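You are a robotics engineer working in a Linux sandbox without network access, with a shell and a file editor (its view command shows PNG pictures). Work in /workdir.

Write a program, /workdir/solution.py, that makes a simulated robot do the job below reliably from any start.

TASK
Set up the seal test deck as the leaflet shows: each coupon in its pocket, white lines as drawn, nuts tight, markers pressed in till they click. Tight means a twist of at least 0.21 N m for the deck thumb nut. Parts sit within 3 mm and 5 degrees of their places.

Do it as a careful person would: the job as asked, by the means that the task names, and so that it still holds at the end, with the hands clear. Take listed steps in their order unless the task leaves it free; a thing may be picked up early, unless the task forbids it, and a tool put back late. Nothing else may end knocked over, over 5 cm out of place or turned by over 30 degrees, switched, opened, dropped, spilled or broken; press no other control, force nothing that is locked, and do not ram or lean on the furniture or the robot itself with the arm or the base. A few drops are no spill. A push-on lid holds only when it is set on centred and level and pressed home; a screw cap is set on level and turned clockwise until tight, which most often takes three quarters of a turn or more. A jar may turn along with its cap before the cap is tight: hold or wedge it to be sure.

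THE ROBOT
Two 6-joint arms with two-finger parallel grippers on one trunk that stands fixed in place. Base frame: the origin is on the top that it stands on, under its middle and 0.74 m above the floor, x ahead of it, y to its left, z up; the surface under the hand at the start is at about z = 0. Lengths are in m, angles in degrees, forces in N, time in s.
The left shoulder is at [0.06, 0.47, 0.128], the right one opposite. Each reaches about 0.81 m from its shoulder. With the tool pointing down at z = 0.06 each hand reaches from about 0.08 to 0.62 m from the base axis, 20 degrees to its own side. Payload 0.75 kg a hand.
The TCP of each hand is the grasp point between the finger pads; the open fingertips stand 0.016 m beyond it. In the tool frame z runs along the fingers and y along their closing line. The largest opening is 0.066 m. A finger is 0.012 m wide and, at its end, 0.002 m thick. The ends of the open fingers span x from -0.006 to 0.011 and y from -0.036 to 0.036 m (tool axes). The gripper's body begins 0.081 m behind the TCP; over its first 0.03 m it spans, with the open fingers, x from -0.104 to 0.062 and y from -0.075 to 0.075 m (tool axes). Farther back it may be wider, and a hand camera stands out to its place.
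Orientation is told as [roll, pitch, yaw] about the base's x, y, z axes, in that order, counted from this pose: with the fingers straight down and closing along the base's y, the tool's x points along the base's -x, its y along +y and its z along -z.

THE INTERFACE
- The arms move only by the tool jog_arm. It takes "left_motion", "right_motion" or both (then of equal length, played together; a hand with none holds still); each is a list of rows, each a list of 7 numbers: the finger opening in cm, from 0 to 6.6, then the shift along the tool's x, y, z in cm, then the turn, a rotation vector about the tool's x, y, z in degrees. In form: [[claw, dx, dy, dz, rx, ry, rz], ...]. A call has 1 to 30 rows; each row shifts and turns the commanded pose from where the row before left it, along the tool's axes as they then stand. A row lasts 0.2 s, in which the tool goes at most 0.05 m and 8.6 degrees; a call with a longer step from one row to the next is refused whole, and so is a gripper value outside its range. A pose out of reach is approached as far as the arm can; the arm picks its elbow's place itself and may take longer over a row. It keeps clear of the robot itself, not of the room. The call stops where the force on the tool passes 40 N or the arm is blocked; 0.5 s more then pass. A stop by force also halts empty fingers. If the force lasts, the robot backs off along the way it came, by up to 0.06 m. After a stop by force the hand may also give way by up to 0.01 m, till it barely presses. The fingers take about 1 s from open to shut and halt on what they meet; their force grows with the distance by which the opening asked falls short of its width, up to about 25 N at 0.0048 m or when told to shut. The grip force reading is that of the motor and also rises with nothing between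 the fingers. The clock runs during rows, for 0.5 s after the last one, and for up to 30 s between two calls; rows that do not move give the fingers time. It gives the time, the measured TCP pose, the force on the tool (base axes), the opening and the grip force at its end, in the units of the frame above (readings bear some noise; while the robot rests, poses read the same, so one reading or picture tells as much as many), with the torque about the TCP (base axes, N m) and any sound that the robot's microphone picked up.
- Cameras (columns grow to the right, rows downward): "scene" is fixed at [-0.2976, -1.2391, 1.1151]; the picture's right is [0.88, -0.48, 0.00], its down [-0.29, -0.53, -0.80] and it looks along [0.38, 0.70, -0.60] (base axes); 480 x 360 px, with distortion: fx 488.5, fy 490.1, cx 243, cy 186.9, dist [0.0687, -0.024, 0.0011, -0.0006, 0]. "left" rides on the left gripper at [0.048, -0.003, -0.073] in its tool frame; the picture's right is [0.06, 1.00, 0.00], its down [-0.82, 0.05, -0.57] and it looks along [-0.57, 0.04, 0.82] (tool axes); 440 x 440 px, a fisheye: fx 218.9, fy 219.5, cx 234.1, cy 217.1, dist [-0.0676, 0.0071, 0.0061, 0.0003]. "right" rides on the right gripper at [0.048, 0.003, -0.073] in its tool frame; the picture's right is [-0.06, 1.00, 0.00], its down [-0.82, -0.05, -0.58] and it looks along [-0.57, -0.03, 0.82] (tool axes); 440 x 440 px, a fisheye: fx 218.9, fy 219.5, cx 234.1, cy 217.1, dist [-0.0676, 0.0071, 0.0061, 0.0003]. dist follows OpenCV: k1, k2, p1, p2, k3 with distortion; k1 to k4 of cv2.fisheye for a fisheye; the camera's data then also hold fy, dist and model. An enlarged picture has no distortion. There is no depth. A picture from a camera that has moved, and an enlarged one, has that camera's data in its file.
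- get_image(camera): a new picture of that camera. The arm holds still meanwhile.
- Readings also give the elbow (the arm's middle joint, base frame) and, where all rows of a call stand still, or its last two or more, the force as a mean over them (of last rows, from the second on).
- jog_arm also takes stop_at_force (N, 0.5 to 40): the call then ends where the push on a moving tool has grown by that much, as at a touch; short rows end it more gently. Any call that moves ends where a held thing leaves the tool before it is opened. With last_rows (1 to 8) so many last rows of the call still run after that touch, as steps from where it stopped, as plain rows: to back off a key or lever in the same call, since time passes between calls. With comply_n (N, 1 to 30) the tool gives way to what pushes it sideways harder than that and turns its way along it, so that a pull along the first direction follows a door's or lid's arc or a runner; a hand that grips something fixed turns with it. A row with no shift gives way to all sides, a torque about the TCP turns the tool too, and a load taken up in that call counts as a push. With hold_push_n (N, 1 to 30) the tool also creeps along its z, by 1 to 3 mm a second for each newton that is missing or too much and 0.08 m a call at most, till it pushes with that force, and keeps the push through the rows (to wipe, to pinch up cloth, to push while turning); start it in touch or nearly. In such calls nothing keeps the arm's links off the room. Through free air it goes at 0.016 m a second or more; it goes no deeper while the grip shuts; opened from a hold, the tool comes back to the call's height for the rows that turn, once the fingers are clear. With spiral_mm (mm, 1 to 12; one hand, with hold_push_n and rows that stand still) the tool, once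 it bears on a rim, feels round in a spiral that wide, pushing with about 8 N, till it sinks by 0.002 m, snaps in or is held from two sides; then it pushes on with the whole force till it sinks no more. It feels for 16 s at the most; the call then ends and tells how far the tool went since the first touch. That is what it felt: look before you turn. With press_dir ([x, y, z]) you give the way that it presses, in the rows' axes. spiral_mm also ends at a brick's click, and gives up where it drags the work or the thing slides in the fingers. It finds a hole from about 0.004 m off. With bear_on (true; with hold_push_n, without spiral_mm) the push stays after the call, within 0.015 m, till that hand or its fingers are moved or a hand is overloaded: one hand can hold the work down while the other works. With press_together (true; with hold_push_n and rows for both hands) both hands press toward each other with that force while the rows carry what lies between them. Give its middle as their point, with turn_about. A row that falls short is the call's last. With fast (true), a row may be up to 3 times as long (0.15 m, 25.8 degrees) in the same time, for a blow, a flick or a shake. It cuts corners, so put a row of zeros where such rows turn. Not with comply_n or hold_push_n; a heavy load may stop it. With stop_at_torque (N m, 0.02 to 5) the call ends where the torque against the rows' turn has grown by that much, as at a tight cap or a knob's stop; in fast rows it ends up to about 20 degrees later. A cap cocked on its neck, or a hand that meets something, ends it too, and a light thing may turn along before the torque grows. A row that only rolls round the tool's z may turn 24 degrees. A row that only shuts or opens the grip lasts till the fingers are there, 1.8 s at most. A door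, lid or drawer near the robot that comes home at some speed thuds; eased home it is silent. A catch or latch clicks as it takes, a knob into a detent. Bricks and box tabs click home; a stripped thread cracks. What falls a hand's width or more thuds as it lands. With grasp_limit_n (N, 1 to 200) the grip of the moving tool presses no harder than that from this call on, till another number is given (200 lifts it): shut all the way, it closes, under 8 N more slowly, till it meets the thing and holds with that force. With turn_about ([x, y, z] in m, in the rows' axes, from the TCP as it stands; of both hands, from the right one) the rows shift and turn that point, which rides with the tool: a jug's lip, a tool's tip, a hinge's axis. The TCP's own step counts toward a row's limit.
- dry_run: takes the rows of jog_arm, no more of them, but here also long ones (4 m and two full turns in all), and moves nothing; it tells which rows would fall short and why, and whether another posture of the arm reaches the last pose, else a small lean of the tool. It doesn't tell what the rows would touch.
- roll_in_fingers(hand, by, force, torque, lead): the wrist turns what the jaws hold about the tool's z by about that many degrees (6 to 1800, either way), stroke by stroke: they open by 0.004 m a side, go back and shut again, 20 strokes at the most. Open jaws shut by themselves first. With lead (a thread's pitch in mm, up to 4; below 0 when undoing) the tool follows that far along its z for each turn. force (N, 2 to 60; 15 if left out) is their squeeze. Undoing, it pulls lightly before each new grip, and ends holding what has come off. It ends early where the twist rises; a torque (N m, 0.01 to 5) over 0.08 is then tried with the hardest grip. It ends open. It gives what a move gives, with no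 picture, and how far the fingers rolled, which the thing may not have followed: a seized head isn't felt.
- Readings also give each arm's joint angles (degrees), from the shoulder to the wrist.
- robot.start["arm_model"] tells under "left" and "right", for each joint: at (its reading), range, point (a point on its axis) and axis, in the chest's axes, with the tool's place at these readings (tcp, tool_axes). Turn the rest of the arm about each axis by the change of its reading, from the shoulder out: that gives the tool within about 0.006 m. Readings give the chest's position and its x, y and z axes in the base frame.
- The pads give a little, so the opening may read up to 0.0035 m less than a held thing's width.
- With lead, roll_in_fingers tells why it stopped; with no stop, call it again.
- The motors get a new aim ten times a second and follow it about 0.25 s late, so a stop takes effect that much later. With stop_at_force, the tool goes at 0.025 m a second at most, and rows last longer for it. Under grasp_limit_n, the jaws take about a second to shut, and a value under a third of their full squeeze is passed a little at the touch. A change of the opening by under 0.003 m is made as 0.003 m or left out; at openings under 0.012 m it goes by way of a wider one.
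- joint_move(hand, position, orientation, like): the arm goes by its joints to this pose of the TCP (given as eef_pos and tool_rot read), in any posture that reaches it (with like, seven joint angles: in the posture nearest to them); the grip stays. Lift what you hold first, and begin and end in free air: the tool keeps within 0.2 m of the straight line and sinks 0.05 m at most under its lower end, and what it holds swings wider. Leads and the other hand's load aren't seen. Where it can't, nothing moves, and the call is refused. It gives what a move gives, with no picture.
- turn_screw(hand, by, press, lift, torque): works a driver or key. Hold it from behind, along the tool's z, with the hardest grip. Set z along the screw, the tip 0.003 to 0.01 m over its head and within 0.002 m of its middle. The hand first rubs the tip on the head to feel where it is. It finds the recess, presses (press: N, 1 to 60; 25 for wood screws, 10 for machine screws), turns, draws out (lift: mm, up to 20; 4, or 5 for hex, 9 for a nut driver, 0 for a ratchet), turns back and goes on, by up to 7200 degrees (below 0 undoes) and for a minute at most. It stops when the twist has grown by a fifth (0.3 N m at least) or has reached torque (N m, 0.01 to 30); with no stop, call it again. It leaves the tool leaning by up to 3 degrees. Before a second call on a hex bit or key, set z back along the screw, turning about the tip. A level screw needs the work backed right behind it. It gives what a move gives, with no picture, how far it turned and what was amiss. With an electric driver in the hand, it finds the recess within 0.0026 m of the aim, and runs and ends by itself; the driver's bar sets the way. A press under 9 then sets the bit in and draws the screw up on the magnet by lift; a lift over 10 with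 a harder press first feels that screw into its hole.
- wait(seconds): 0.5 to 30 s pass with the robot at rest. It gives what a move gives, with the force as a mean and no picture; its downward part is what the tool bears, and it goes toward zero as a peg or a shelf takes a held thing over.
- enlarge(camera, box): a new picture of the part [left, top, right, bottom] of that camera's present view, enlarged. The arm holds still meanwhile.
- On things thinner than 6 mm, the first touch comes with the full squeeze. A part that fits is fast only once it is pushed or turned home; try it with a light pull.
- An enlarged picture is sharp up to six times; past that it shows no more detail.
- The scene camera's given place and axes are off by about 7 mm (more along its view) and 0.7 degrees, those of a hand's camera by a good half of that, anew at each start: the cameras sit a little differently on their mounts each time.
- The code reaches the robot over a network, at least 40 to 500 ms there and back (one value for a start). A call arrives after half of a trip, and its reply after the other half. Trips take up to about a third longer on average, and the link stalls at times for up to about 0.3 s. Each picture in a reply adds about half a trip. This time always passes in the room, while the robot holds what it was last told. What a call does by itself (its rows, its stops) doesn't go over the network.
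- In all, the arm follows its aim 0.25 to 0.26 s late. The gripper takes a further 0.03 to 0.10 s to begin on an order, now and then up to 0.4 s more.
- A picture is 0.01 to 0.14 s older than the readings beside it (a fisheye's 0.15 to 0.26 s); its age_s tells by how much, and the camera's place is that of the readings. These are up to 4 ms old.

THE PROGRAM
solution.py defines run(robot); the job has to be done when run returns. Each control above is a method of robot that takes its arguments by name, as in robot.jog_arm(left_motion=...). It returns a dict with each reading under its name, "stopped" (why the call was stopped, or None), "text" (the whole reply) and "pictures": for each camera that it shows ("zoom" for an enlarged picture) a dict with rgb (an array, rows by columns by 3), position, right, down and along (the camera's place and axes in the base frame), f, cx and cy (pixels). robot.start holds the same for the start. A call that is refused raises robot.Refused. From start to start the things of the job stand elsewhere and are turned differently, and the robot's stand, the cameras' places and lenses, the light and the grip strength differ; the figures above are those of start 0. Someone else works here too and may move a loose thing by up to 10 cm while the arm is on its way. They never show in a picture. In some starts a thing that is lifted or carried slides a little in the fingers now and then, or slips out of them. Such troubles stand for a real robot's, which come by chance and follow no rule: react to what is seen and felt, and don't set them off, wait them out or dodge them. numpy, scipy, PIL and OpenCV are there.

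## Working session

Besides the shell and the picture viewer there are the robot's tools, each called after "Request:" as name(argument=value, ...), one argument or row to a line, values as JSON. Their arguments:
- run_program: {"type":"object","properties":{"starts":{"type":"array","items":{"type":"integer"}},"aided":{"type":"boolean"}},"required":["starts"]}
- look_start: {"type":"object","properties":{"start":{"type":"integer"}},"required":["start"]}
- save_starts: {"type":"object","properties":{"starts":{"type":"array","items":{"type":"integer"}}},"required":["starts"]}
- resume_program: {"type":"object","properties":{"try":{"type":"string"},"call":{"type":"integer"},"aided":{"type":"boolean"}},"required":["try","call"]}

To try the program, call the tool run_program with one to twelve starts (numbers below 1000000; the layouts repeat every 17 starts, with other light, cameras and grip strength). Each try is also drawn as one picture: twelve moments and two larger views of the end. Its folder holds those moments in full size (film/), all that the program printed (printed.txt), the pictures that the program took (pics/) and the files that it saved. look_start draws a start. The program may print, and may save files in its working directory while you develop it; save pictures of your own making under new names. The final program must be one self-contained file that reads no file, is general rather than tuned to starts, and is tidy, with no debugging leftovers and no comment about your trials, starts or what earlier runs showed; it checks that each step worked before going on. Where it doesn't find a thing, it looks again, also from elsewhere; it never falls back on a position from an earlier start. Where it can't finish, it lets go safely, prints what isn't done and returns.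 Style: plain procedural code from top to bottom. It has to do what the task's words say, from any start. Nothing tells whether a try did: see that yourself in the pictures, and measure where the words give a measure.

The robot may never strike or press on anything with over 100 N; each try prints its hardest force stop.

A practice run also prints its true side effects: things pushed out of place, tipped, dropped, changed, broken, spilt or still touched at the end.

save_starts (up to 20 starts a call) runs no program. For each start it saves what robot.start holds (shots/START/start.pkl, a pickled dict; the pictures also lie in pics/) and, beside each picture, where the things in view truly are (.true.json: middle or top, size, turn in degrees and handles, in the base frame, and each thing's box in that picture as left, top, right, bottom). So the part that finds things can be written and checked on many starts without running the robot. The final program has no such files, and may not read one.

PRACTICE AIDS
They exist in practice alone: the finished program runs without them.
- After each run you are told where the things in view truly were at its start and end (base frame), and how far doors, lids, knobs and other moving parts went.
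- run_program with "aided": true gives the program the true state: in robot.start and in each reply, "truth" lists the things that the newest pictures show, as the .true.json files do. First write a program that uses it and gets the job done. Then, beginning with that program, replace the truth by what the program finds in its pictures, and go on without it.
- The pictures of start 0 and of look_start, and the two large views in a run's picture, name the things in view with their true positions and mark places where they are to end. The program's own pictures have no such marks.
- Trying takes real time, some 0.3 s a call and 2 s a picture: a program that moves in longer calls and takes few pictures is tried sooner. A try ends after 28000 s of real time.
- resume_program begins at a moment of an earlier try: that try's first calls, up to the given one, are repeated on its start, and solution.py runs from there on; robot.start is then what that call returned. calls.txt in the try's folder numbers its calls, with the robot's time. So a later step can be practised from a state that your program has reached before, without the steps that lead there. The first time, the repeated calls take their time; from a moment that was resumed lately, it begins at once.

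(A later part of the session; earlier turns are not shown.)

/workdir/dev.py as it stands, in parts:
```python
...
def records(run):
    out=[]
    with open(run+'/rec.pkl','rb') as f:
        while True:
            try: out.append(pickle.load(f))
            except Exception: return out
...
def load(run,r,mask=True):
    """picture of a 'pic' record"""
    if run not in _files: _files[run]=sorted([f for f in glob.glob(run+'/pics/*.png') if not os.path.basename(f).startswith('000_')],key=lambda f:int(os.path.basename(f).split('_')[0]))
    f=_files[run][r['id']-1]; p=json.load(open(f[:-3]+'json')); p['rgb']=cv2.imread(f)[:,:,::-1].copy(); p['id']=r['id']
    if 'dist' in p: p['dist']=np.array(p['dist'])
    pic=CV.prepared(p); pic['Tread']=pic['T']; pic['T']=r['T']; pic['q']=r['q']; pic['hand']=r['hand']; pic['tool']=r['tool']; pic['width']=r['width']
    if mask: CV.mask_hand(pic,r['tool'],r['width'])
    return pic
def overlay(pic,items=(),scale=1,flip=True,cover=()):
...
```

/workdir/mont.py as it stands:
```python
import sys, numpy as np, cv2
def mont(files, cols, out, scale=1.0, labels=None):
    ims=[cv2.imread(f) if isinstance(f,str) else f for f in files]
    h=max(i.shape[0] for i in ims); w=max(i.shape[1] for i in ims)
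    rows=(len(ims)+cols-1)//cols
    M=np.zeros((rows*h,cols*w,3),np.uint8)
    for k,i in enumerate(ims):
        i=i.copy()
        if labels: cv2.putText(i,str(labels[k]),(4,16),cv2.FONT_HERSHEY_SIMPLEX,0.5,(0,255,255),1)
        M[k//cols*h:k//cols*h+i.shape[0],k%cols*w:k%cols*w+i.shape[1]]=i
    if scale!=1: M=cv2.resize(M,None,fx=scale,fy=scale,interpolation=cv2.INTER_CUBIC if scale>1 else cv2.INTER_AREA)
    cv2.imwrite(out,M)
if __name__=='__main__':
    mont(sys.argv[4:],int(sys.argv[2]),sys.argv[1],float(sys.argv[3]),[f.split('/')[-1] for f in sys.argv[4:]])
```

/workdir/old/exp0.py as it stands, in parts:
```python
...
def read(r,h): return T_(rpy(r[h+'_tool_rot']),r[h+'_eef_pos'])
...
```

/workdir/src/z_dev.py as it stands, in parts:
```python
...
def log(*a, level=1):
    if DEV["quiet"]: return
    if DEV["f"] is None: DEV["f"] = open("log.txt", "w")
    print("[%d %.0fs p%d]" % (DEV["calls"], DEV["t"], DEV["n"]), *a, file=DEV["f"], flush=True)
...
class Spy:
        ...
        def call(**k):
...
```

Request:
run_program(
  starts=[18,19,20,21,22,23,24,26,27,28,29,30],
  aided=true,
)

```text
start 18: the program ran to its end; ended at 214 s after 169 calls; force stops 0; side effects: none; picture: runs/009_start18/film.png
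truly, at the start (base frame, m): deck plate middle [0.396, 0.042, 0.021], turned -92.0 degrees; ramp coupon middle [0.563, 0.349, 0.02], turned 3.0 degrees; dome coupon middle [0.38, -0.284, 0.026], turned -90.0 degrees; barrel coupon middle [0.36, 0.339, 0.027], turned -90.0 degrees; step coupon middle [0.374, -0.168, 0.027], turned 13.0 degrees; groove coupon middle [0.179, -0.168, 0.018], turned 172.0 degrees; flat coupon middle [0.639, 0.405, 0.015], turned 46.0 degrees; ridge coupon middle [0.223, -0.25, 0.024], turned -120.0 degrees; cone coupon middle [0.253, 0.408, 0.027], turned 39.0 degrees; clamp bar middle [0.328, -0.392, 0.035], turned 178.0 degrees; deck thumb nut middle [0.162, 0.204, 0.014], turned -4.0 degrees; tracking marker middle [0.354, 0.477, 0.012], turned -141.0 degrees; deck thumb nut middle [0.209, 0.199, 0.014], turned 95.0 degrees; tracking marker middle [0.243, 0.302, 0.015], turned -104.0 degrees; coupon board middle [0.37, 0.349, 0.011], turned -90.0 degrees; deck leaflet middle [0.614, 0.063, 0.133], turned -91.0 degrees
truly, at the end (base frame, m): deck plate middle [0.396, 0.042, 0.021], turned -92.0 degrees; ramp coupon middle [0.563, 0.349, 0.02], turned 3.0 degrees; dome coupon middle [0.38, -0.284, 0.026], turned -90.0 degrees; barrel coupon middle [0.36, 0.339, 0.027], turned -90.0 degrees; step coupon middle [0.374, -0.168, 0.027], turned 13.0 degrees; groove coupon middle [0.179, -0.168, 0.018], turned 172.0 degrees; flat coupon middle [0.639, 0.405, 0.015], turned 46.0 degrees; ridge coupon middle [0.223, -0.25, 0.024], turned -120.0 degrees; cone coupon middle [0.253, 0.408, 0.027], turned 39.0 degrees; clamp bar middle [0.328, -0.392, 0.035], turned 178.0 degrees; deck thumb nut middle [0.162, 0.204, 0.014], turned -4.0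 degrees; tracking marker middle [0.354, 0.477, 0.012], turned -141.0 degrees; deck thumb nut middle [0.209, 0.199, 0.014], turned 95.0 degrees; tracking marker middle [0.243, 0.302, 0.015], turned -104.0 degrees; teal t-shirt middle [0.353, -0.537, 0.036], its own corners (two of the hem, then the upper outer ends) [[0.358, -0.616, 0.005], [0.349, -0.544, 0.005], [0.451, -0.488, 0.005], [0.276, -0.592, 0.005]], the middle of its top edge [0.376, -0.453, 0.009], 20% lying open; soft goods tote middle [0.362, -0.54, 0.045], turned -90.0 degrees

start 19: the program ran to its end; ended at 192 s after 167 calls; force stops 0; side effects: none; picture: runs/009_start19/film.png
truly, at the start (base frame, m): deck plate middle [0.375, -0.013, 0.021], turned -94.0 degrees; ramp coupon middle [0.489, 0.375, 0.028], turned 64.0 degrees; dome coupon middle [0.38, -0.334, 0.026], turned -90.0 degrees; barrel coupon middle [0.36, 0.289, 0.027], turned -90.0 degrees; step coupon middle [0.449, -0.336, 0.027], turned 19.0 degrees; groove coupon middle [0.205, -0.236, 0.018], turned -170.0 degrees; flat coupon middle [0.343, 0.4, 0.023], turned 164.0 degrees; ridge coupon middle [0.299, -0.273, 0.027], turned -43.0 degrees; cone coupon middle [0.528, 0.268, 0.023], turned -101.0 degrees; clamp bar middle [0.37, -0.409, 0.043], turned 0.0 degrees; deck thumb nut middle [0.207, 0.157, 0.014], turned -123.0 degrees; tracking marker middle [0.266, 0.259, 0.016], turned 43.0 degrees; deck thumb nut middle [0.139, 0.184, 0.014], turned -23.0 degrees; tracking marker middle [0.414, 0.445, 0.008], turned 112.0 degrees; deck leaflet middle [0.622, -0.028, 0.133], turned -88.0 degrees; coupon board middle [0.37, 0.299, 0.011], turned -90.0 degrees
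truly, at the end (base frame, m): deck plate middle [0.375, -0.013, 0.021], turned -94.0 degrees; ramp coupon middle [0.489, 0.375, 0.028], turned 64.0 degrees; dome coupon middle [0.38, -0.334, 0.026], turned -90.0 degrees; barrel coupon middle [0.36, 0.289, 0.027], turned -90.0 degrees; step coupon middle [0.449, -0.336, 0.027], turned 19.0 degrees; groove coupon middle [0.205, -0.236, 0.018], turned -170.0 degrees; flat coupon middle [0.343, 0.4, 0.023], turned 164.0 degrees; ridge coupon middle [0.299, -0.273, 0.027], turned -43.0 degrees; cone coupon middle [0.528, 0.268, 0.023], turned -101.0 degrees; clamp bar middle [0.37, -0.409, 0.043], turned 0.0 degrees; deck thumb nut middle [0.207, 0.157, 0.014], turned -123.0 degrees; tracking marker middle [0.266, 0.259, 0.016], turned 43.0 degrees; deck thumb nut middle [0.139, 0.184, 0.014], turned -23.0 degrees; tracking marker middle [0.414, 0.445, 0.008], turned 112.0 degrees; red hose plug middle [0.316, 0.492, 0.015], turned 0.0 degrees; yellow hose plug middle [0.282, 0.492, 0.015], turned -178.0 degrees

start 20: the program ran to its end; ended at 195 s after 169 calls; force stops 0; side effects: none; picture: runs/009_start20/film.png
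truly, at the start (base frame, m): deck plate middle [0.368, -0.021, 0.021], turned -89.0 degrees; ramp coupon middle [0.593, 0.309, 0.02], turned -133.0 degrees; dome coupon middle [0.352, -0.345, 0.026], turned -89.0 degrees; barrel coupon middle [0.36, 0.289, 0.027], turned -90.0 degrees; step coupon middle [0.216, -0.26, 0.027], turned -155.0 degrees; groove coupon middle [0.444, -0.322, 0.026], turned 25.0 degrees; flat coupon middle [0.248, 0.264, 0.023], turned 82.0 degrees; ridge coupon middle [0.231, -0.36, 0.027], turned -41.0 degrees; cone coupon middle [0.216, 0.363, 0.023], turned 66.0 degrees; clamp bar middle [0.343, -0.42, 0.043], turned 1.0 degrees; deck thumb nut middle [0.21, 0.137, 0.014], turned 25.0 degrees; tracking marker middle [0.365, 0.184, 0.016], turned 114.0 degrees; deck thumb nut middle [0.34, 0.431, 0.014], turned 117.0 degrees; tracking marker middle [0.203, 0.188, 0.008], turned -148.0 degrees; coupon board middle [0.37, 0.299, 0.011], turned -90.0 degrees; deck leaflet middle [0.617, -0.05, 0.133], turned -90.0 degrees
truly, at the end (base frame, m): deck plate middle [0.368, -0.021, 0.021], turned -89.0 degrees; ramp coupon middle [0.593, 0.309, 0.02], turned -133.0 degrees; dome coupon middle [0.352, -0.345, 0.026], turned -89.0 degrees; barrel coupon middle [0.36, 0.289, 0.027], turned -90.0 degrees; step coupon middle [0.216, -0.26, 0.027], turned -155.0 degrees; groove coupon middle [0.444, -0.322, 0.026], turned 25.0 degrees; flat coupon middle [0.248, 0.264, 0.023], turned 82.0 degrees; ridge coupon middle [0.231, -0.36, 0.027], turned -41.0 degrees; cone coupon middle [0.216, 0.363, 0.023], turned 66.0 degrees; clamp bar middle [0.343, -0.42, 0.043], turned 1.0 degrees; deck thumb nut middle [0.21, 0.137, 0.014], turned 25.0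 degrees; tracking marker middle [0.365, 0.184, 0.016], turned 114.0 degrees; deck thumb nut middle [0.34, 0.431, 0.014], turned 117.0 degrees; tracking marker middle [0.203, 0.188, 0.008], turned -148.0 degrees; teal t-shirt middle [0.353, -0.587, 0.036], its own corners (two of the hem, then the upper outer ends) [[0.358, -0.666, 0.005], [0.349, -0.594, 0.005], [0.451, -0.538, 0.005], [0.276, -0.642, 0.005]], the middle of its top edge [0.376, -0.503, 0.009], 20% lying open; soft goods tote middle [0.362, -0.59, 0.045], turned -90.0 degrees

start 21: the program ran to its end; ended at 188 s after 168 calls; force stops 0; side effects: none; picture: runs/009_start21/film.png
truly, at the start (base frame, m): deck plate middle [0.391, -0.006, 0.021], turned -89.0 degrees; ramp coupon middle [0.21, 0.196, 0.024], turned 151.0 degrees; dome coupon middle [0.38, -0.334, 0.026], turned -90.0 degrees; barrel coupon middle [0.36, 0.289, 0.027], turned -90.0 degrees; step coupon middle [0.307, -0.358, 0.027], turned 180.0 degrees; groove coupon middle [0.201, -0.237, 0.018], turned 13.0 degrees; flat coupon middle [0.244, 0.281, 0.023], turned -14.0 degrees; ridge coupon middle [0.409, -0.217, 0.027], turned -175.0 degrees; cone coupon middle [0.525, 0.248, 0.023], turned -79.0 degrees; clamp bar middle [0.37, -0.409, 0.043], turned 0.0 degrees; deck thumb nut middle [0.351, 0.428, 0.014], turned 97.0 degrees; tracking marker middle [0.419, 0.35, 0.016], turned 5.0 degrees; deck thumb nut middle [0.539, 0.359, 0.014], turned 45.0 degrees; tracking marker middle [0.319, 0.353, 0.016], turned -18.0 degrees; coupon board middle [0.37, 0.299, 0.011], turned -90.0 degrees; deck leaflet middle [0.61, -0.009, 0.133], turned -91.0 degrees
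truly, at the end (base frame, m): deck plate middle [0.391, -0.006, 0.021], turned -89.0 degrees; ramp coupon middle [0.21, 0.196, 0.024], turned 151.0 degrees; dome coupon middle [0.38, -0.334, 0.026], turned -90.0 degrees; barrel coupon middle [0.36, 0.289, 0.027], turned -90.0 degrees; step coupon middle [0.307, -0.358, 0.027], turned 180.0 degrees; groove coupon middle [0.201, -0.237, 0.018], turned 13.0 degrees; flat coupon middle [0.244, 0.281, 0.023], turned -14.0 degrees; ridge coupon middle [0.409, -0.217, 0.027], turned -175.0 degrees; cone coupon middle [0.525, 0.248, 0.023], turned -79.0 degrees; clamp bar middle [0.37, -0.409, 0.043], turned 0.0 degrees; deck thumb nut middle [0.351, 0.428, 0.014], turned 97.0 degrees; tracking marker middle [0.419, 0.35, 0.016], turned 5.0 degrees; deck thumb nut middle [0.539, 0.359, 0.014], turned 45.0 degrees; tracking marker middle [0.319, 0.353, 0.016], turned -18.0 degrees; red hose plug middle [0.316, 0.492, 0.015], turned 0.0 degrees; yellow hose plug middle [0.282, 0.492, 0.015], turned -178.0 degrees

start 22: the program ran to its end; ended at 186 s after 170 calls; force stops 0; side effects: none; picture: runs/009_start22/film.png
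truly, at the start (base frame, m): deck plate middle [0.399, -0.011, 0.021], turned -85.0 degrees; ramp coupon middle [0.62, 0.323, 0.02], turned 128.0 degrees; dome coupon middle [0.365, -0.343, 0.026], turned -86.0 degrees; barrel coupon middle [0.36, 0.289, 0.027], turned -90.0 degrees; step coupon middle [0.248, -0.284, 0.027], turned -30.0 degrees; groove coupon middle [0.44, -0.353, 0.026], turned 172.0 degrees; flat coupon middle [0.259, 0.431, 0.021], turned 108.0 degrees; ridge coupon middle [0.439, -0.235, 0.027], turned 28.0 degrees; cone coupon middle [0.484, 0.246, 0.027], turned 155.0 degrees; clamp bar middle [0.36, -0.418, 0.043], turned 4.0 degrees; deck thumb nut middle [0.111, 0.304, 0.014], turned -104.0 degrees; tracking marker middle [0.225, 0.192, 0.012], turned 140.0 degrees; deck thumb nut middle [0.206, 0.28, 0.014], turned -39.0 degrees; tracking marker middle [0.347, 0.438, 0.008], turned -119.0 degrees; deck leaflet middle [0.605, -0.012, 0.133], turned -90.0 degrees; clamp board middle [0.354, -0.334, 0.008], turned -86.0 degrees
truly, at the end (base frame, m): deck plate middle [0.399, -0.011, 0.021], turned -85.0 degrees; ramp coupon middle [0.62, 0.323, 0.02], turned 128.0 degrees; dome coupon middle [0.365, -0.343, 0.026], turned -86.0 degrees; barrel coupon middle [0.36, 0.289, 0.027], turned -90.0 degrees; step coupon middle [0.248, -0.284, 0.027], turned -30.0 degrees; groove coupon middle [0.44, -0.353, 0.026], turned 172.0 degrees; flat coupon middle [0.259, 0.431, 0.021], turned 108.0 degrees; ridge coupon middle [0.439, -0.235, 0.027], turned 28.0 degrees; cone coupon middle [0.484, 0.246, 0.027], turned 155.0 degrees; clamp bar middle [0.36, -0.418, 0.043], turned 4.0 degrees; deck thumb nut middle [0.111, 0.304, 0.014], turned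 -104.0 degrees; tracking marker middle [0.225, 0.192, 0.012], turned 140.0 degrees; deck thumb nut middle [0.206, 0.28, 0.014], turned -39.0 degrees; tracking marker middle [0.347, 0.438, 0.008], turned -119.0 degrees; yellow hose plug middle [0.282, 0.492, 0.015], turned -178.0 degrees; red hose plug middle [0.316, 0.492, 0.015], turned 0.0 degrees

start 23: the program ran to its end; ended at 190 s after 171 calls; force stops 0; side effects: none; picture: runs/009_start23/film.png
truly, at the start (base frame, m): deck plate middle [0.385, -0.06, 0.021], turned -92.0 degrees; ramp coupon middle [0.216, 0.311, 0.024], turned 5.0 degrees; dome coupon middle [0.38, -0.384, 0.026], turned -90.0 degrees; barrel coupon middle [0.36, 0.239, 0.027], turned -90.0 degrees; step coupon middle [0.429, -0.278, 0.027], turned 140.0 degrees; groove coupon middle [0.469, -0.393, 0.026], turned 66.0 degrees; flat coupon middle [0.306, 0.378, 0.021], turned 59.0 degrees; ridge coupon middle [0.252, -0.379, 0.027], turned 68.0 degrees; cone coupon middle [0.523, 0.349, 0.023], turned -83.0 degrees; clamp bar middle [0.37, -0.459, 0.043], turned 0.0 degrees; deck thumb nut middle [0.243, 0.233, 0.022], turned 84.0 degrees; tracking marker middle [0.395, 0.18, 0.016], turned -26.0 degrees; deck thumb nut middle [0.187, 0.118, 0.014], turned -46.0 degrees; tracking marker middle [0.531, 0.228, 0.008], turned -17.0 degrees; coupon board middle [0.37, 0.249, 0.011], turned -90.0 degrees; deck leaflet middle [0.62, -0.074, 0.133], turned -90.0 degrees
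truly, at the end (base frame, m): deck plate middle [0.385, -0.06, 0.021], turned -92.0 degrees; ramp coupon middle [0.216, 0.311, 0.024], turned 5.0 degrees; dome coupon middle [0.38, -0.384, 0.026], turned -90.0 degrees; barrel coupon middle [0.36, 0.239, 0.027], turned -90.0 degrees; step coupon middle [0.429, -0.278, 0.027], turned 140.0 degrees; groove coupon middle [0.469, -0.393, 0.026], turned 66.0 degrees; flat coupon middle [0.306, 0.378, 0.021], turned 59.0 degrees; ridge coupon middle [0.252, -0.379, 0.027], turned 68.0 degrees; cone coupon middle [0.523, 0.349, 0.023], turned -83.0 degrees; clamp bar middle [0.37, -0.459, 0.043], turned 0.0 degrees; deck thumb nut middle [0.243, 0.233, 0.022], turned 84.0 degrees; tracking marker middle [0.395, 0.18, 0.016], turned -26.0 degrees; deck thumb nut middle [0.187, 0.118, 0.014], turned -46.0 degrees; tracking marker middle [0.531, 0.228, 0.008], turned -17.0 degrees; red hose plug middle [0.316, 0.442, 0.015], turned 0.0 degrees; yellow hose plug middle [0.282, 0.442, 0.015], turned -178.0 degrees

start 24: the program ran to its end; ended at 195 s after 170 calls; force stops 0; side effects: none; picture: runs/009_start24/film.png
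truly, at the start (base frame, m): deck plate middle [0.39, 0.038, 0.021], turned -90.0 degrees; ramp coupon middle [0.483, 0.423, 0.028], turned -23.0 degrees; dome coupon middle [0.38, -0.284, 0.026], turned -90.0 degrees; barrel coupon middle [0.36, 0.339, 0.027], turned -90.0 degrees; step coupon middle [0.196, -0.188, 0.019], turned -50.0 degrees; groove coupon middle [0.334, -0.213, 0.026], turned -47.0 degrees; flat coupon middle [0.466, 0.347, 0.023], turned 111.0 degrees; ridge coupon middle [0.457, -0.175, 0.027], turned -58.0 degrees; cone coupon middle [0.27, 0.185, 0.019], turned 3.0 degrees; clamp bar middle [0.4, -0.366, 0.043], turned 168.0 degrees; deck thumb nut middle [0.323, 0.235, 0.022], turned -94.0 degrees; tracking marker middle [0.433, 0.492, 0.008], turned 106.0 degrees; deck thumb nut middle [0.162, 0.223, 0.014], turned -158.0 degrees; tracking marker middle [0.405, 0.236, 0.015], turned -134.0 degrees; deck leaflet middle [0.615, 0.029, 0.133], turned -89.0 degrees; coupon board middle [0.37, 0.349, 0.011], turned -90.0 degrees
truly, at the end (base frame, m): deck plate middle [0.39, 0.038, 0.021], turned -90.0 degrees; ramp coupon middle [0.483, 0.423, 0.028], turned -23.0 degrees; dome coupon middle [0.38, -0.284, 0.026], turned -90.0 degrees; barrel coupon middle [0.36, 0.339, 0.027], turned -90.0 degrees; step coupon middle [0.196, -0.188, 0.019], turned -50.0 degrees; groove coupon middle [0.334, -0.213, 0.026], turned -47.0 degrees; flat coupon middle [0.466, 0.347, 0.023], turned 111.0 degrees; ridge coupon middle [0.457, -0.175, 0.027], turned -58.0 degrees; cone coupon middle [0.27, 0.185, 0.019], turned 3.0 degrees; clamp bar middle [0.4, -0.366, 0.043], turned 168.0 degrees; deck thumb nut middle [0.323, 0.235, 0.022], turned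 -94.0 degrees; tracking marker middle [0.433, 0.492, 0.008], turned 106.0 degrees; deck thumb nut middle [0.162, 0.223, 0.014], turned -158.0 degrees; tracking marker middle [0.405, 0.236, 0.015], turned -134.0 degrees; teal t-shirt middle [0.353, -0.537, 0.036], its own corners (two of the hem, then the upper outer ends) [[0.358, -0.616, 0.005], [0.349, -0.544, 0.005], [0.451, -0.488, 0.005], [0.276, -0.592, 0.005]], the middle of its top edge [0.376, -0.453, 0.009], 20% lying open; soft goods tote middle [0.362, -0.54, 0.045], turned -90.0 degrees

start 26: the program ran to its end; ended at 185 s after 170 calls; force stops 0; side effects: none; picture: runs/009_start26/film.png
truly, at the start (base frame, m): deck plate middle [0.388, -0.012, 0.021], turned -89.0 degrees; ramp coupon middle [0.438, 0.405, 0.028], turned -137.0 degrees; dome coupon middle [0.377, -0.324, 0.026], turned -90.0 degrees; barrel coupon middle [0.338, 0.283, 0.027], turned -91.0 degrees; step coupon middle [0.422, -0.222, 0.027], turned 105.0 degrees; groove coupon middle [0.301, -0.226, 0.026], turned -55.0 degrees; flat coupon middle [0.34, 0.363, 0.023], turned -91.0 degrees; ridge coupon middle [0.08, -0.177, 0.019], turned -144.0 degrees; cone coupon middle [0.433, 0.227, 0.027], turned 103.0 degrees; clamp bar middle [0.367, -0.399, 0.043], turned 0.0 degrees; deck thumb nut middle [0.232, 0.284, 0.022], turned -56.0 degrees; tracking marker middle [0.273, 0.389, 0.016], turned -142.0 degrees; deck thumb nut middle [0.204, 0.4, 0.012], turned -85.0 degrees; tracking marker middle [0.487, 0.284, 0.013], turned -46.0 degrees; coupon board middle [0.348, 0.293, 0.011], turned -91.0 degrees; deck leaflet middle [0.618, -0.025, 0.133], turned -90.0 degrees
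truly, at the end (base frame, m): deck plate middle [0.388, -0.012, 0.021], turned -89.0 degrees; ramp coupon middle [0.438, 0.405, 0.028], turned -137.0 degrees; dome coupon middle [0.377, -0.324, 0.026], turned -90.0 degrees; barrel coupon middle [0.338, 0.283, 0.027], turned -91.0 degrees; step coupon middle [0.422, -0.222, 0.027], turned 105.0 degrees; groove coupon middle [0.301, -0.226, 0.026], turned -55.0 degrees; flat coupon middle [0.34, 0.363, 0.023], turned -91.0 degrees; ridge coupon middle [0.08, -0.177, 0.019], turned -144.0 degrees; cone coupon middle [0.433, 0.227, 0.027], turned 103.0 degrees; clamp bar middle [0.367, -0.399, 0.043], turned 0.0 degrees; deck thumb nut middle [0.232, 0.284, 0.022], turned -56.0 degrees; tracking marker middle [0.273, 0.389, 0.016], turned -142.0 degrees; deck thumb nut middle [0.204, 0.4, 0.012], turned -85.0 degrees; tracking marker middle [0.487, 0.284, 0.013], turned -46.0 degrees; red hose plug middle [0.316, 0.492, 0.015], turned 0.0 degrees; yellow hose plug middle [0.282, 0.492, 0.015], turned -178.0 degrees

start 27: the program ran to its end; ended at 201 s after 169 calls; force stops 0; side effects: none; picture: runs/009_start27/film.png
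truly, at the start (base frame, m): deck plate middle [0.39, 0.088, 0.021], turned -90.0 degrees; ramp coupon middle [0.243, 0.366, 0.028], turned 177.0 degrees; dome coupon middle [0.38, -0.234, 0.026], turned -90.0 degrees; barrel coupon middle [0.36, 0.389, 0.027], turned -90.0 degrees; step coupon middle [0.373, -0.148, 0.027], turned -45.0 degrees; groove coupon middle [0.207, -0.203, 0.018], turned -32.0 degrees; flat coupon middle [0.26, 0.256, 0.019], turned -9.0 degrees; ridge coupon middle [0.457, -0.14, 0.027], turned -115.0 degrees; cone coupon middle [0.479, 0.385, 0.027], turned -11.0 degrees; clamp bar middle [0.266, -0.36, 0.031], turned -180.0 degrees; deck thumb nut middle [0.402, 0.534, 0.014], turned -177.0 degrees; tracking marker middle [0.358, 0.464, 0.016], turned -131.0 degrees; deck thumb nut middle [0.587, 0.457, 0.014], turned 154.0 degrees; tracking marker middle [0.208, 0.266, 0.008], turned 91.0 degrees; teal t-shirt middle [0.353, -0.487, 0.036], its own corners (two of the hem, then the upper outer ends) [[0.357, -0.567, 0.005], [0.349, -0.494, 0.005], [0.451, -0.438, 0.005], [0.276, -0.542, 0.005]], the middle of its top edge [0.376, -0.403, 0.009], 20% lying open; soft goods tote middle [0.362, -0.49, 0.045], turned -90.0 degrees
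truly, at the end (base frame, m): deck plate middle [0.39, 0.088, 0.021], turned -90.0 degrees; ramp coupon middle [0.243, 0.366, 0.028], turned 177.0 degrees; dome coupon middle [0.38, -0.234, 0.026], turned -90.0 degrees; barrel coupon middle [0.36, 0.389, 0.027], turned -90.0 degrees; step coupon middle [0.373, -0.148, 0.027], turned -45.0 degrees; groove coupon middle [0.207, -0.203, 0.018], turned -32.0 degrees; flat coupon middle [0.26, 0.256, 0.019], turned -9.0 degrees; ridge coupon middle [0.457, -0.14, 0.027], turned -115.0 degrees; cone coupon middle [0.479, 0.385, 0.027], turned -11.0 degrees; clamp bar middle [0.266, -0.36, 0.031], turned -180.0 degrees; deck thumb nut middle [0.402, 0.534, 0.014], turned -177.0 degrees; tracking marker middle [0.358, 0.464, 0.016], turned -131.0 degrees; deck thumb nut middle [0.587, 0.457, 0.014], turned 154.0 degrees; tracking marker middle [0.208, 0.266, 0.008], turned 91.0 degrees; teal t-shirt middle [0.353, -0.487, 0.036], its own corners (two of the hem, then the upper outer ends) [[0.357, -0.567, 0.005], [0.349, -0.494, 0.005], [0.451, -0.438, 0.005], [0.276, -0.542, 0.005]], the middle of its top edge [0.376, -0.403, 0.009], 20% lying open; soft goods tote middle [0.362, -0.49, 0.045], turned -90.0 degrees

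start 28: the program ran to its end; ended at 179 s after 169 calls; force stops 0; side effects: none; picture: runs/009_start28/film.png
truly, at the start (base frame, m): deck plate middle [0.376, -0.012, 0.021], turned -89.0 degrees; ramp coupon middle [0.499, 0.395, 0.028], turned -83.0 degrees; dome coupon middle [0.38, -0.334, 0.026], turned -90.0 degrees; barrel coupon middle [0.36, 0.289, 0.027], turned -90.0 degrees; step coupon middle [0.467, -0.327, 0.027], turned 151.0 degrees; groove coupon middle [0.299, -0.228, 0.026], turned -160.0 degrees; flat coupon middle [0.36, 0.369, 0.023], turned -90.0 degrees; ridge coupon middle [0.45, -0.222, 0.027], turned 75.0 degrees; cone coupon middle [0.487, 0.302, 0.027], turned -117.0 degrees; clamp bar middle [0.37, -0.409, 0.043], turned 0.0 degrees; deck thumb nut middle [0.416, 0.325, 0.022], turned -127.0 degrees; tracking marker middle [0.206, 0.425, 0.008], turned -165.0 degrees; deck thumb nut middle [0.376, 0.435, 0.014], turned 63.0 degrees; tracking marker middle [0.281, 0.258, 0.016], turned 51.0 degrees; deck leaflet middle [0.612, -0.008, 0.133], turned -92.0 degrees; coupon board middle [0.37, 0.299, 0.011], turned -90.0 degrees
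truly, at the end (base frame, m): deck plate middle [0.376, -0.012, 0.021], turned -89.0 degrees; ramp coupon middle [0.499, 0.395, 0.028], turned -83.0 degrees; dome coupon middle [0.38, -0.334, 0.026], turned -90.0 degrees; barrel coupon middle [0.36, 0.289, 0.027], turned -90.0 degrees; step coupon middle [0.467, -0.327, 0.027], turned 151.0 degrees; groove coupon middle [0.299, -0.228, 0.026], turned -160.0 degrees; flat coupon middle [0.36, 0.369, 0.023], turned -90.0 degrees; ridge coupon middle [0.45, -0.222, 0.027], turned 75.0 degrees; cone coupon middle [0.487, 0.302, 0.027], turned -117.0 degrees; clamp bar middle [0.37, -0.409, 0.043], turned 0.0 degrees; deck thumb nut middle [0.416, 0.325, 0.022], turned -127.0 degrees; tracking marker middle [0.206, 0.425, 0.008], turned -165.0 degrees; deck thumb nut middle [0.376, 0.435, 0.014], turned 63.0 degrees; tracking marker middle [0.281, 0.258, 0.016], turned 51.0 degrees; red hose plug middle [0.316, 0.492, 0.015], turned 0.0 degrees; yellow hose plug middle [0.282, 0.492, 0.015], turned -178.0 degrees

start 29: the program ran to its end; ended at 190 s after 168 calls; force stops 0; side effects: none; picture: runs/009_start29/film.png
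truly, at the start (base frame, m): deck plate middle [0.395, -0.006, 0.021], turned -93.0 degrees; ramp coupon middle [0.62, 0.27, 0.02], turned -11.0 degrees; dome coupon middle [0.358, -0.349, 0.026], turned -87.0 degrees; barrel coupon middle [0.36, 0.289, 0.027], turned -90.0 degrees; step coupon middle [0.315, -0.266, 0.027], turned -15.0 degrees; groove coupon middle [0.233, -0.279, 0.026], turned -108.0 degrees; flat coupon middle [0.221, 0.268, 0.02], turned -170.0 degrees; ridge coupon middle [0.413, -0.242, 0.027], turned 145.0 degrees; cone coupon middle [0.385, 0.214, 0.027], turned -6.0 degrees; clamp bar middle [0.352, -0.425, 0.043], turned 3.0 degrees; deck thumb nut middle [0.457, 0.385, 0.022], turned 163.0 degrees; tracking marker middle [0.35, 0.426, 0.013], turned 124.0 degrees; deck thumb nut middle [0.275, 0.128, 0.014], turned -177.0 degrees; tracking marker middle [0.303, 0.254, 0.016], turned 122.0 degrees; coupon board middle [0.37, 0.299, 0.011], turned -90.0 degrees; deck leaflet middle [0.615, -0.013, 0.133], turned -92.0 degrees
truly, at the end (base frame, m): deck plate middle [0.395, -0.006, 0.021], turned -93.0 degrees; ramp coupon middle [0.62, 0.27, 0.02], turned -11.0 degrees; dome coupon middle [0.358, -0.349, 0.026], turned -87.0 degrees; barrel coupon middle [0.36, 0.289, 0.027], turned -90.0 degrees; step coupon middle [0.315, -0.266, 0.027], turned -15.0 degrees; groove coupon middle [0.233, -0.279, 0.026], turned -108.0 degrees; flat coupon middle [0.221, 0.268, 0.02], turned -170.0 degrees; ridge coupon middle [0.413, -0.242, 0.027], turned 145.0 degrees; cone coupon middle [0.385, 0.214, 0.027], turned -6.0 degrees; clamp bar middle [0.352, -0.425, 0.043], turned 3.0 degrees; deck thumb nut middle [0.457, 0.385, 0.022], turned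 163.0 degrees; tracking marker middle [0.35, 0.426, 0.013], turned 124.0 degrees; deck thumb nut middle [0.275, 0.128, 0.014], turned -177.0 degrees; tracking marker middle [0.303, 0.254, 0.016], turned 122.0 degrees; yellow hose plug middle [0.282, 0.492, 0.015], turned -178.0 degrees; red hose plug middle [0.316, 0.492, 0.015], turned 0.0 degrees

start 30: the program ran to its end; ended at 191 s after 167 calls; force stops 0; side effects: none; picture: runs/009_start30/film.png
truly, at the start (base frame, m): deck plate middle [0.381, -0.013, 0.021], turned -92.0 degrees; ramp coupon middle [0.487, 0.309, 0.028], turned -50.0 degrees; dome coupon middle [0.365, -0.354, 0.026], turned -89.0 degrees; barrel coupon middle [0.36, 0.289, 0.027], turned -90.0 degrees; step coupon middle [0.341, -0.28, 0.027], turned -80.0 degrees; groove coupon middle [0.202, -0.342, 0.023], turned -122.0 degrees; flat coupon middle [0.252, 0.232, 0.023], turned 77.0 degrees; ridge coupon middle [0.196, -0.247, 0.023], turned 35.0 degrees; cone coupon middle [0.357, 0.382, 0.027], turned -169.0 degrees; clamp bar middle [0.383, -0.458, 0.038], turned 2.0 degrees; deck thumb nut middle [0.213, 0.127, 0.014], turned -148.0 degrees; tracking marker middle [0.302, 0.344, 0.016], turned -45.0 degrees; deck thumb nut middle [0.225, 0.412, 0.012], turned 145.0 degrees; tracking marker middle [0.195, 0.375, 0.008], turned -158.0 degrees; coupon board middle [0.37, 0.299, 0.011], turned -90.0 degrees; blue hose plug middle [0.426, 0.492, 0.015], turned -179.0 degrees
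truly, at the end (base frame, m): deck plate middle [0.381, -0.013, 0.021], turned -92.0 degrees; ramp coupon middle [0.487, 0.309, 0.028], turned -50.0 degrees; dome coupon middle [0.365, -0.354, 0.026], turned -89.0 degrees; barrel coupon middle [0.36, 0.289, 0.027], turned -90.0 degrees; step coupon middle [0.341, -0.28, 0.027], turned -80.0 degrees; groove coupon middle [0.202, -0.342, 0.023], turned -122.0 degrees; flat coupon middle [0.252, 0.232, 0.023], turned 77.0 degrees; ridge coupon middle [0.196, -0.247, 0.023], turned 35.0 degrees; cone coupon middle [0.357, 0.382, 0.027], turned -169.0 degrees; clamp bar middle [0.383, -0.458, 0.038], turned 2.0 degrees; deck thumb nut middle [0.213, 0.127, 0.014], turned -148.0 degrees; tracking marker middle [0.302, 0.344, 0.016], turned -45.0 degrees; deck thumb nut middle [0.225, 0.412, 0.012], turned 145.0 degrees; tracking marker middle [0.195, 0.375, 0.008], turned -158.0 degrees; yellow hose plug middle [0.282, 0.492, 0.015], turned -178.0 degrees; red hose plug middle [0.316, 0.492, 0.015], turned 0.0 degrees
```

Request:
run_program(
  starts=[31,32,33],
  aided=true,
)

```text
start 31: the program ran to its end; ended at 182 s after 171 calls; force stops 0; side effects: none; picture: runs/010_start31/film.png
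truly, at the start (base frame, m): deck plate middle [0.387, -0.012, 0.021], turned -88.0 degrees; ramp coupon middle [0.109, 0.291, 0.02], turned -99.0 degrees; dome coupon middle [0.38, -0.334, 0.026], turned -90.0 degrees; barrel coupon middle [0.36, 0.289, 0.027], turned -90.0 degrees; step coupon middle [0.373, -0.253, 0.027], turned 28.0 degrees; groove coupon middle [0.3, -0.334, 0.026], turned 0.0 degrees; flat coupon middle [0.527, 0.294, 0.019], turned 41.0 degrees; ridge coupon middle [0.483, -0.266, 0.027], turned 28.0 degrees; cone coupon middle [0.619, 0.279, 0.019], turned 61.0 degrees; clamp bar middle [0.198, -0.265, 0.027], turned -90.0 degrees; deck thumb nut middle [0.243, 0.295, 0.022], turned -128.0 degrees; tracking marker middle [0.273, 0.203, 0.016], turned -172.0 degrees; deck thumb nut middle [0.329, 0.405, 0.022], turned -85.0 degrees; tracking marker middle [0.443, 0.3, 0.016], turned 107.0 degrees; coupon board middle [0.37, 0.299, 0.011], turned -90.0 degrees; deck leaflet middle [0.612, -0.002, 0.133], turned -89.0 degrees
truly, at the end (base frame, m): deck plate middle [0.387, -0.012, 0.021], turned -88.0 degrees; ramp coupon middle [0.109, 0.291, 0.02], turned -99.0 degrees; dome coupon middle [0.38, -0.334, 0.026], turned -90.0 degrees; barrel coupon middle [0.36, 0.289, 0.027], turned -90.0 degrees; step coupon middle [0.373, -0.253, 0.027], turned 28.0 degrees; groove coupon middle [0.3, -0.334, 0.026], turned 0.0 degrees; flat coupon middle [0.527, 0.294, 0.019], turned 41.0 degrees; ridge coupon middle [0.483, -0.266, 0.027], turned 28.0 degrees; cone coupon middle [0.619, 0.279, 0.019], turned 61.0 degrees; clamp bar middle [0.198, -0.265, 0.027], turned -90.0 degrees; deck thumb nut middle [0.243, 0.295, 0.022], turned -128.0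 degrees; tracking marker middle [0.273, 0.203, 0.016], turned -172.0 degrees; deck thumb nut middle [0.329, 0.405, 0.022], turned -85.0 degrees; tracking marker middle [0.443, 0.3, 0.016], turned 107.0 degrees; red hose plug middle [0.316, 0.492, 0.015], turned 0.0 degrees; yellow hose plug middle [0.282, 0.492, 0.015], turned -178.0 degrees

start 32: the program ran to its end; ended at 192 s after 163 calls; force stops 0; side effects: none; picture: runs/010_start32/film.png
truly, at the start (base frame, m): deck plate middle [0.378, -0.009, 0.021], turned -91.0 degrees; ramp coupon middle [0.359, 0.37, 0.028], turned -128.0 degrees; dome coupon middle [0.38, -0.334, 0.026], turned -90.0 degrees; barrel coupon middle [0.36, 0.289, 0.027], turned -90.0 degrees; step coupon middle [0.338, -0.261, 0.027], turned 150.0 degrees; groove coupon middle [0.212, -0.268, 0.022], turned -42.0 degrees; flat coupon middle [0.281, 0.343, 0.023], turned 154.0 degrees; ridge coupon middle [0.426, -0.223, 0.027], turned 162.0 degrees; cone coupon middle [0.477, 0.307, 0.027], turned -63.0 degrees; clamp bar middle [0.37, -0.409, 0.043], turned 0.0 degrees; deck thumb nut middle [0.178, 0.159, 0.014], turned 7.0 degrees; tracking marker middle [0.529, 0.364, 0.008], turned -72.0 degrees; deck thumb nut middle [0.227, 0.161, 0.014], turned -83.0 degrees; tracking marker middle [0.301, 0.247, 0.016], turned -156.0 degrees; coupon board middle [0.37, 0.299, 0.011], turned -90.0 degrees; clamp board middle [0.37, -0.324, 0.008], turned -90.0 degrees
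truly, at the end (base frame, m): deck plate middle [0.378, -0.009, 0.021], turned -91.0 degrees; ramp coupon middle [0.359, 0.37, 0.028], turned -128.0 degrees; dome coupon middle [0.38, -0.334, 0.026], turned -90.0 degrees; barrel coupon middle [0.36, 0.289, 0.027], turned -90.0 degrees; step coupon middle [0.338, -0.261, 0.027], turned 150.0 degrees; groove coupon middle [0.212, -0.268, 0.022], turned -42.0 degrees; flat coupon middle [0.281, 0.343, 0.023], turned 154.0 degrees; ridge coupon middle [0.426, -0.223, 0.027], turned 162.0 degrees; cone coupon middle [0.477, 0.307, 0.027], turned -63.0 degrees; clamp bar middle [0.37, -0.409, 0.043], turned 0.0 degrees; deck thumb nut middle [0.178, 0.159, 0.014], turned 7.0 degrees; tracking marker middle [0.529, 0.364, 0.008], turned -72.0 degrees; deck thumb nut middle [0.227, 0.161, 0.014], turned -83.0 degrees; tracking marker middle [0.301, 0.247, 0.016], turned -156.0 degrees; yellow hose plug middle [0.282, 0.492, 0.015], turned -178.0 degrees; red hose plug middle [0.316, 0.492, 0.015], turned 0.0 degrees

start 33: the program ran to its end; ended at 224 s after 171 calls; force stops 0; side effects: none; picture: runs/010_start33/film.png
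truly, at the start (base frame, m): deck plate middle [0.399, -0.014, 0.021], turned -89.0 degrees; ramp coupon middle [0.605, 0.3, 0.02], turned 18.0 degrees; dome coupon middle [0.367, -0.345, 0.026], turned -87.0 degrees; barrel coupon middle [0.36, 0.289, 0.027], turned -90.0 degrees; step coupon middle [0.194, -0.241, 0.023], turned 51.0 degrees; groove coupon middle [0.246, -0.348, 0.026], turned -23.0 degrees; flat coupon middle [0.249, 0.169, 0.021], turned -176.0 degrees; ridge coupon middle [0.443, -0.23, 0.027], turned 102.0 degrees; cone coupon middle [0.291, 0.418, 0.027], turned 31.0 degrees; clamp bar middle [0.362, -0.421, 0.043], turned 3.0 degrees; deck thumb nut middle [0.378, 0.233, 0.022], turned 137.0 degrees; tracking marker middle [0.463, 0.332, 0.016], turned 138.0 degrees; deck thumb nut middle [0.356, 0.377, 0.022], turned -89.0 degrees; tracking marker middle [0.526, 0.288, 0.008], turned 30.0 degrees; deck leaflet middle [0.617, -0.019, 0.133], turned -92.0 degrees; coupon board middle [0.37, 0.299, 0.011], turned -90.0 degrees
truly, at the end (base frame, m): deck plate middle [0.399, -0.014, 0.021], turned -89.0 degrees; ramp coupon middle [0.605, 0.3, 0.02], turned 18.0 degrees; dome coupon middle [0.367, -0.345, 0.026], turned -87.0 degrees; barrel coupon middle [0.36, 0.289, 0.027], turned -90.0 degrees; step coupon middle [0.194, -0.241, 0.023], turned 51.0 degrees; groove coupon middle [0.246, -0.348, 0.026], turned -23.0 degrees; flat coupon middle [0.249, 0.169, 0.021], turned -176.0 degrees; ridge coupon middle [0.443, -0.23, 0.027], turned 102.0 degrees; cone coupon middle [0.291, 0.418, 0.027], turned 31.0 degrees; clamp bar middle [0.362, -0.421, 0.043], turned 3.0 degrees; deck thumb nut middle [0.378, 0.233, 0.022], turned 137.0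 degrees; tracking marker middle [0.463, 0.332, 0.016], turned 138.0 degrees; deck thumb nut middle [0.356, 0.377, 0.022], turned -89.0 degrees; tracking marker middle [0.526, 0.288, 0.008], turned 30.0 degrees; red hose plug middle [0.316, 0.492, 0.015], turned 0.0 degrees; yellow hose plug middle [0.282, 0.492, 0.015], turned -178.0 degrees
```

```bash
cd /workdir
python3 - <<'E'
from dev import *
ims=[];lb=[]
for run in sorted(glob.glob('runs/007*')+glob.glob('runs/009*')+glob.glob('runs/010*'),key=lambda r:int(r.split('start')[1])):
    R=records(run)
    i=[k for k,r in enumerate(R) if r['kind']=='mark' and r['what']=='leaflet'][0]
    p=[r for r in R[i:] if r['kind']=='pic'][0]
    ims.append(overlay(load(run,p))[90:350]); lb.append(int(run.split('start')[1])%17)
    print(run[-2:],open(run+'/log.txt').read().split('solved')[-1].split('\n')[0].split('misses')[1][:75], open(run+'/log.txt').read().count('stop'), open(run+'/log.txt').read().split('wall')[-1].strip()[:5])
mont(ims,4,'v/a.png',1,lb)
E
```

```text
17  [6.1, 4.4, 6.7, 6.2, 5.6, 5.8, 2.9, 3.3, 3.9, 2.3, 4.2, 4.2, 2.9] 0 158.2
18  [1.3, 1.5, 1.7, 1.1, 0.9, 0.4, 1.1, 2.9, 0.6, 1.0, 2.1, 1.0, 1.7, 1.4, 1.8 0 222.3
19  [1.7, 1.9, 1.2, 1.0, 0.8, 0.8, 1.2, 2.2, 1.3, 2.5, 1.7, 1.6, 1.5, 1.9, 0.6 0 196.8
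20  [2.0, 1.3, 1.7, 1.0, 0.7, 0.6, 10.4, 1.8, 0.7, 0.8, 1.3, 2.4, 0.4, 1.9, 1. 0 200.4
21  [1.8, 1.6, 1.3, 1.5, 0.7, 1.0, 0.9, 2.3, 2.0, 3.8, 1.9, 1.6, 2.0, 0.6, 0.8 0 196.4
22  [2.5, 1.6, 1.8, 1.0, 0.6, 0.9, 0.7, 6.7, 0.9, 1.4, 0.8, 0.7, 1.5, 0.9, 1.3 0 194.5
23  [1.4, 0.9, 8.1, 2.5, 0.9, 0.8, 4.7, 1.5, 1.1, 1.8, 0.5, 1.3, 0.9, 1.0, 0.6 0 198.5
24  [0.9, 1.4, 1.6, 0.9, 0.9, 2.1, 2.2, 1.8, 1.5, 2.7, 1.5, 0.8, 0.9, 1.3, 0.7 0 205.6
25  [3.3, 2.8, 1.7, 2.6, 2.9, 139.6, 3.0, 1.2, 1.6, 1.4, 2.5, 1.2] 0 158.7
26  [0.4, 1.3, 1.0, 1.1, 0.9, 1.2, 2.2, 1.5, 1.4, 1.1, 1.5, 1.1, 1.9, 1.2, 1.5 4 191.2
27  [0.8, 1.0, 0.5, 0.7, 0.6, 1.1, 0.9, 2.5, 1.2, 2.1, 1.3, 1.1, 2.0, 1.1, 1.1 0 218.2
28  [1.8, 1.7, 1.5, 0.7, 0.6, 1.1, 2.2, 3.5, 0.8, 2.8, 1.7, 1.3, 1.0, 1.8, 0.4 0 193.2
29  [2.5, 1.5, 1.7, 1.0, 0.6, 1.0, 1.4, 2.7, 2.5, 3.4, 1.9, 1.4, 0.6, 1.1, 1.3 0 208.0
30  [1.3, 1.1, 1.7, 0.7, 1.3, 1.1, 1.7, 2.3, 0.5, 1.9, 1.3, 1.6, 1.6, 2.5, 2.2 0 203.8
31  [1.9, 2.2, 1.0, 1.2, 0.5, 0.7, 1.0, 3.6, 2.7, 2.1, 1.6, 1.0, 1.5, 0.8, 1.0 0 152.1
32  [2.0, 1.0, 1.3, 1.0, 1.1, 1.2, 1.6, 1.5, 1.3, 1.1, 1.9, 1.0, 1.9, 1.4, 0.6 0 157.2
33  [2.7, 2.4, 1.4, 1.4, 1.0, 1.5, 1.2, 5.2, 2.3, 2.8, 2.0, 1.4, 0.4, 1.0, 0.8 0 175.7
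```

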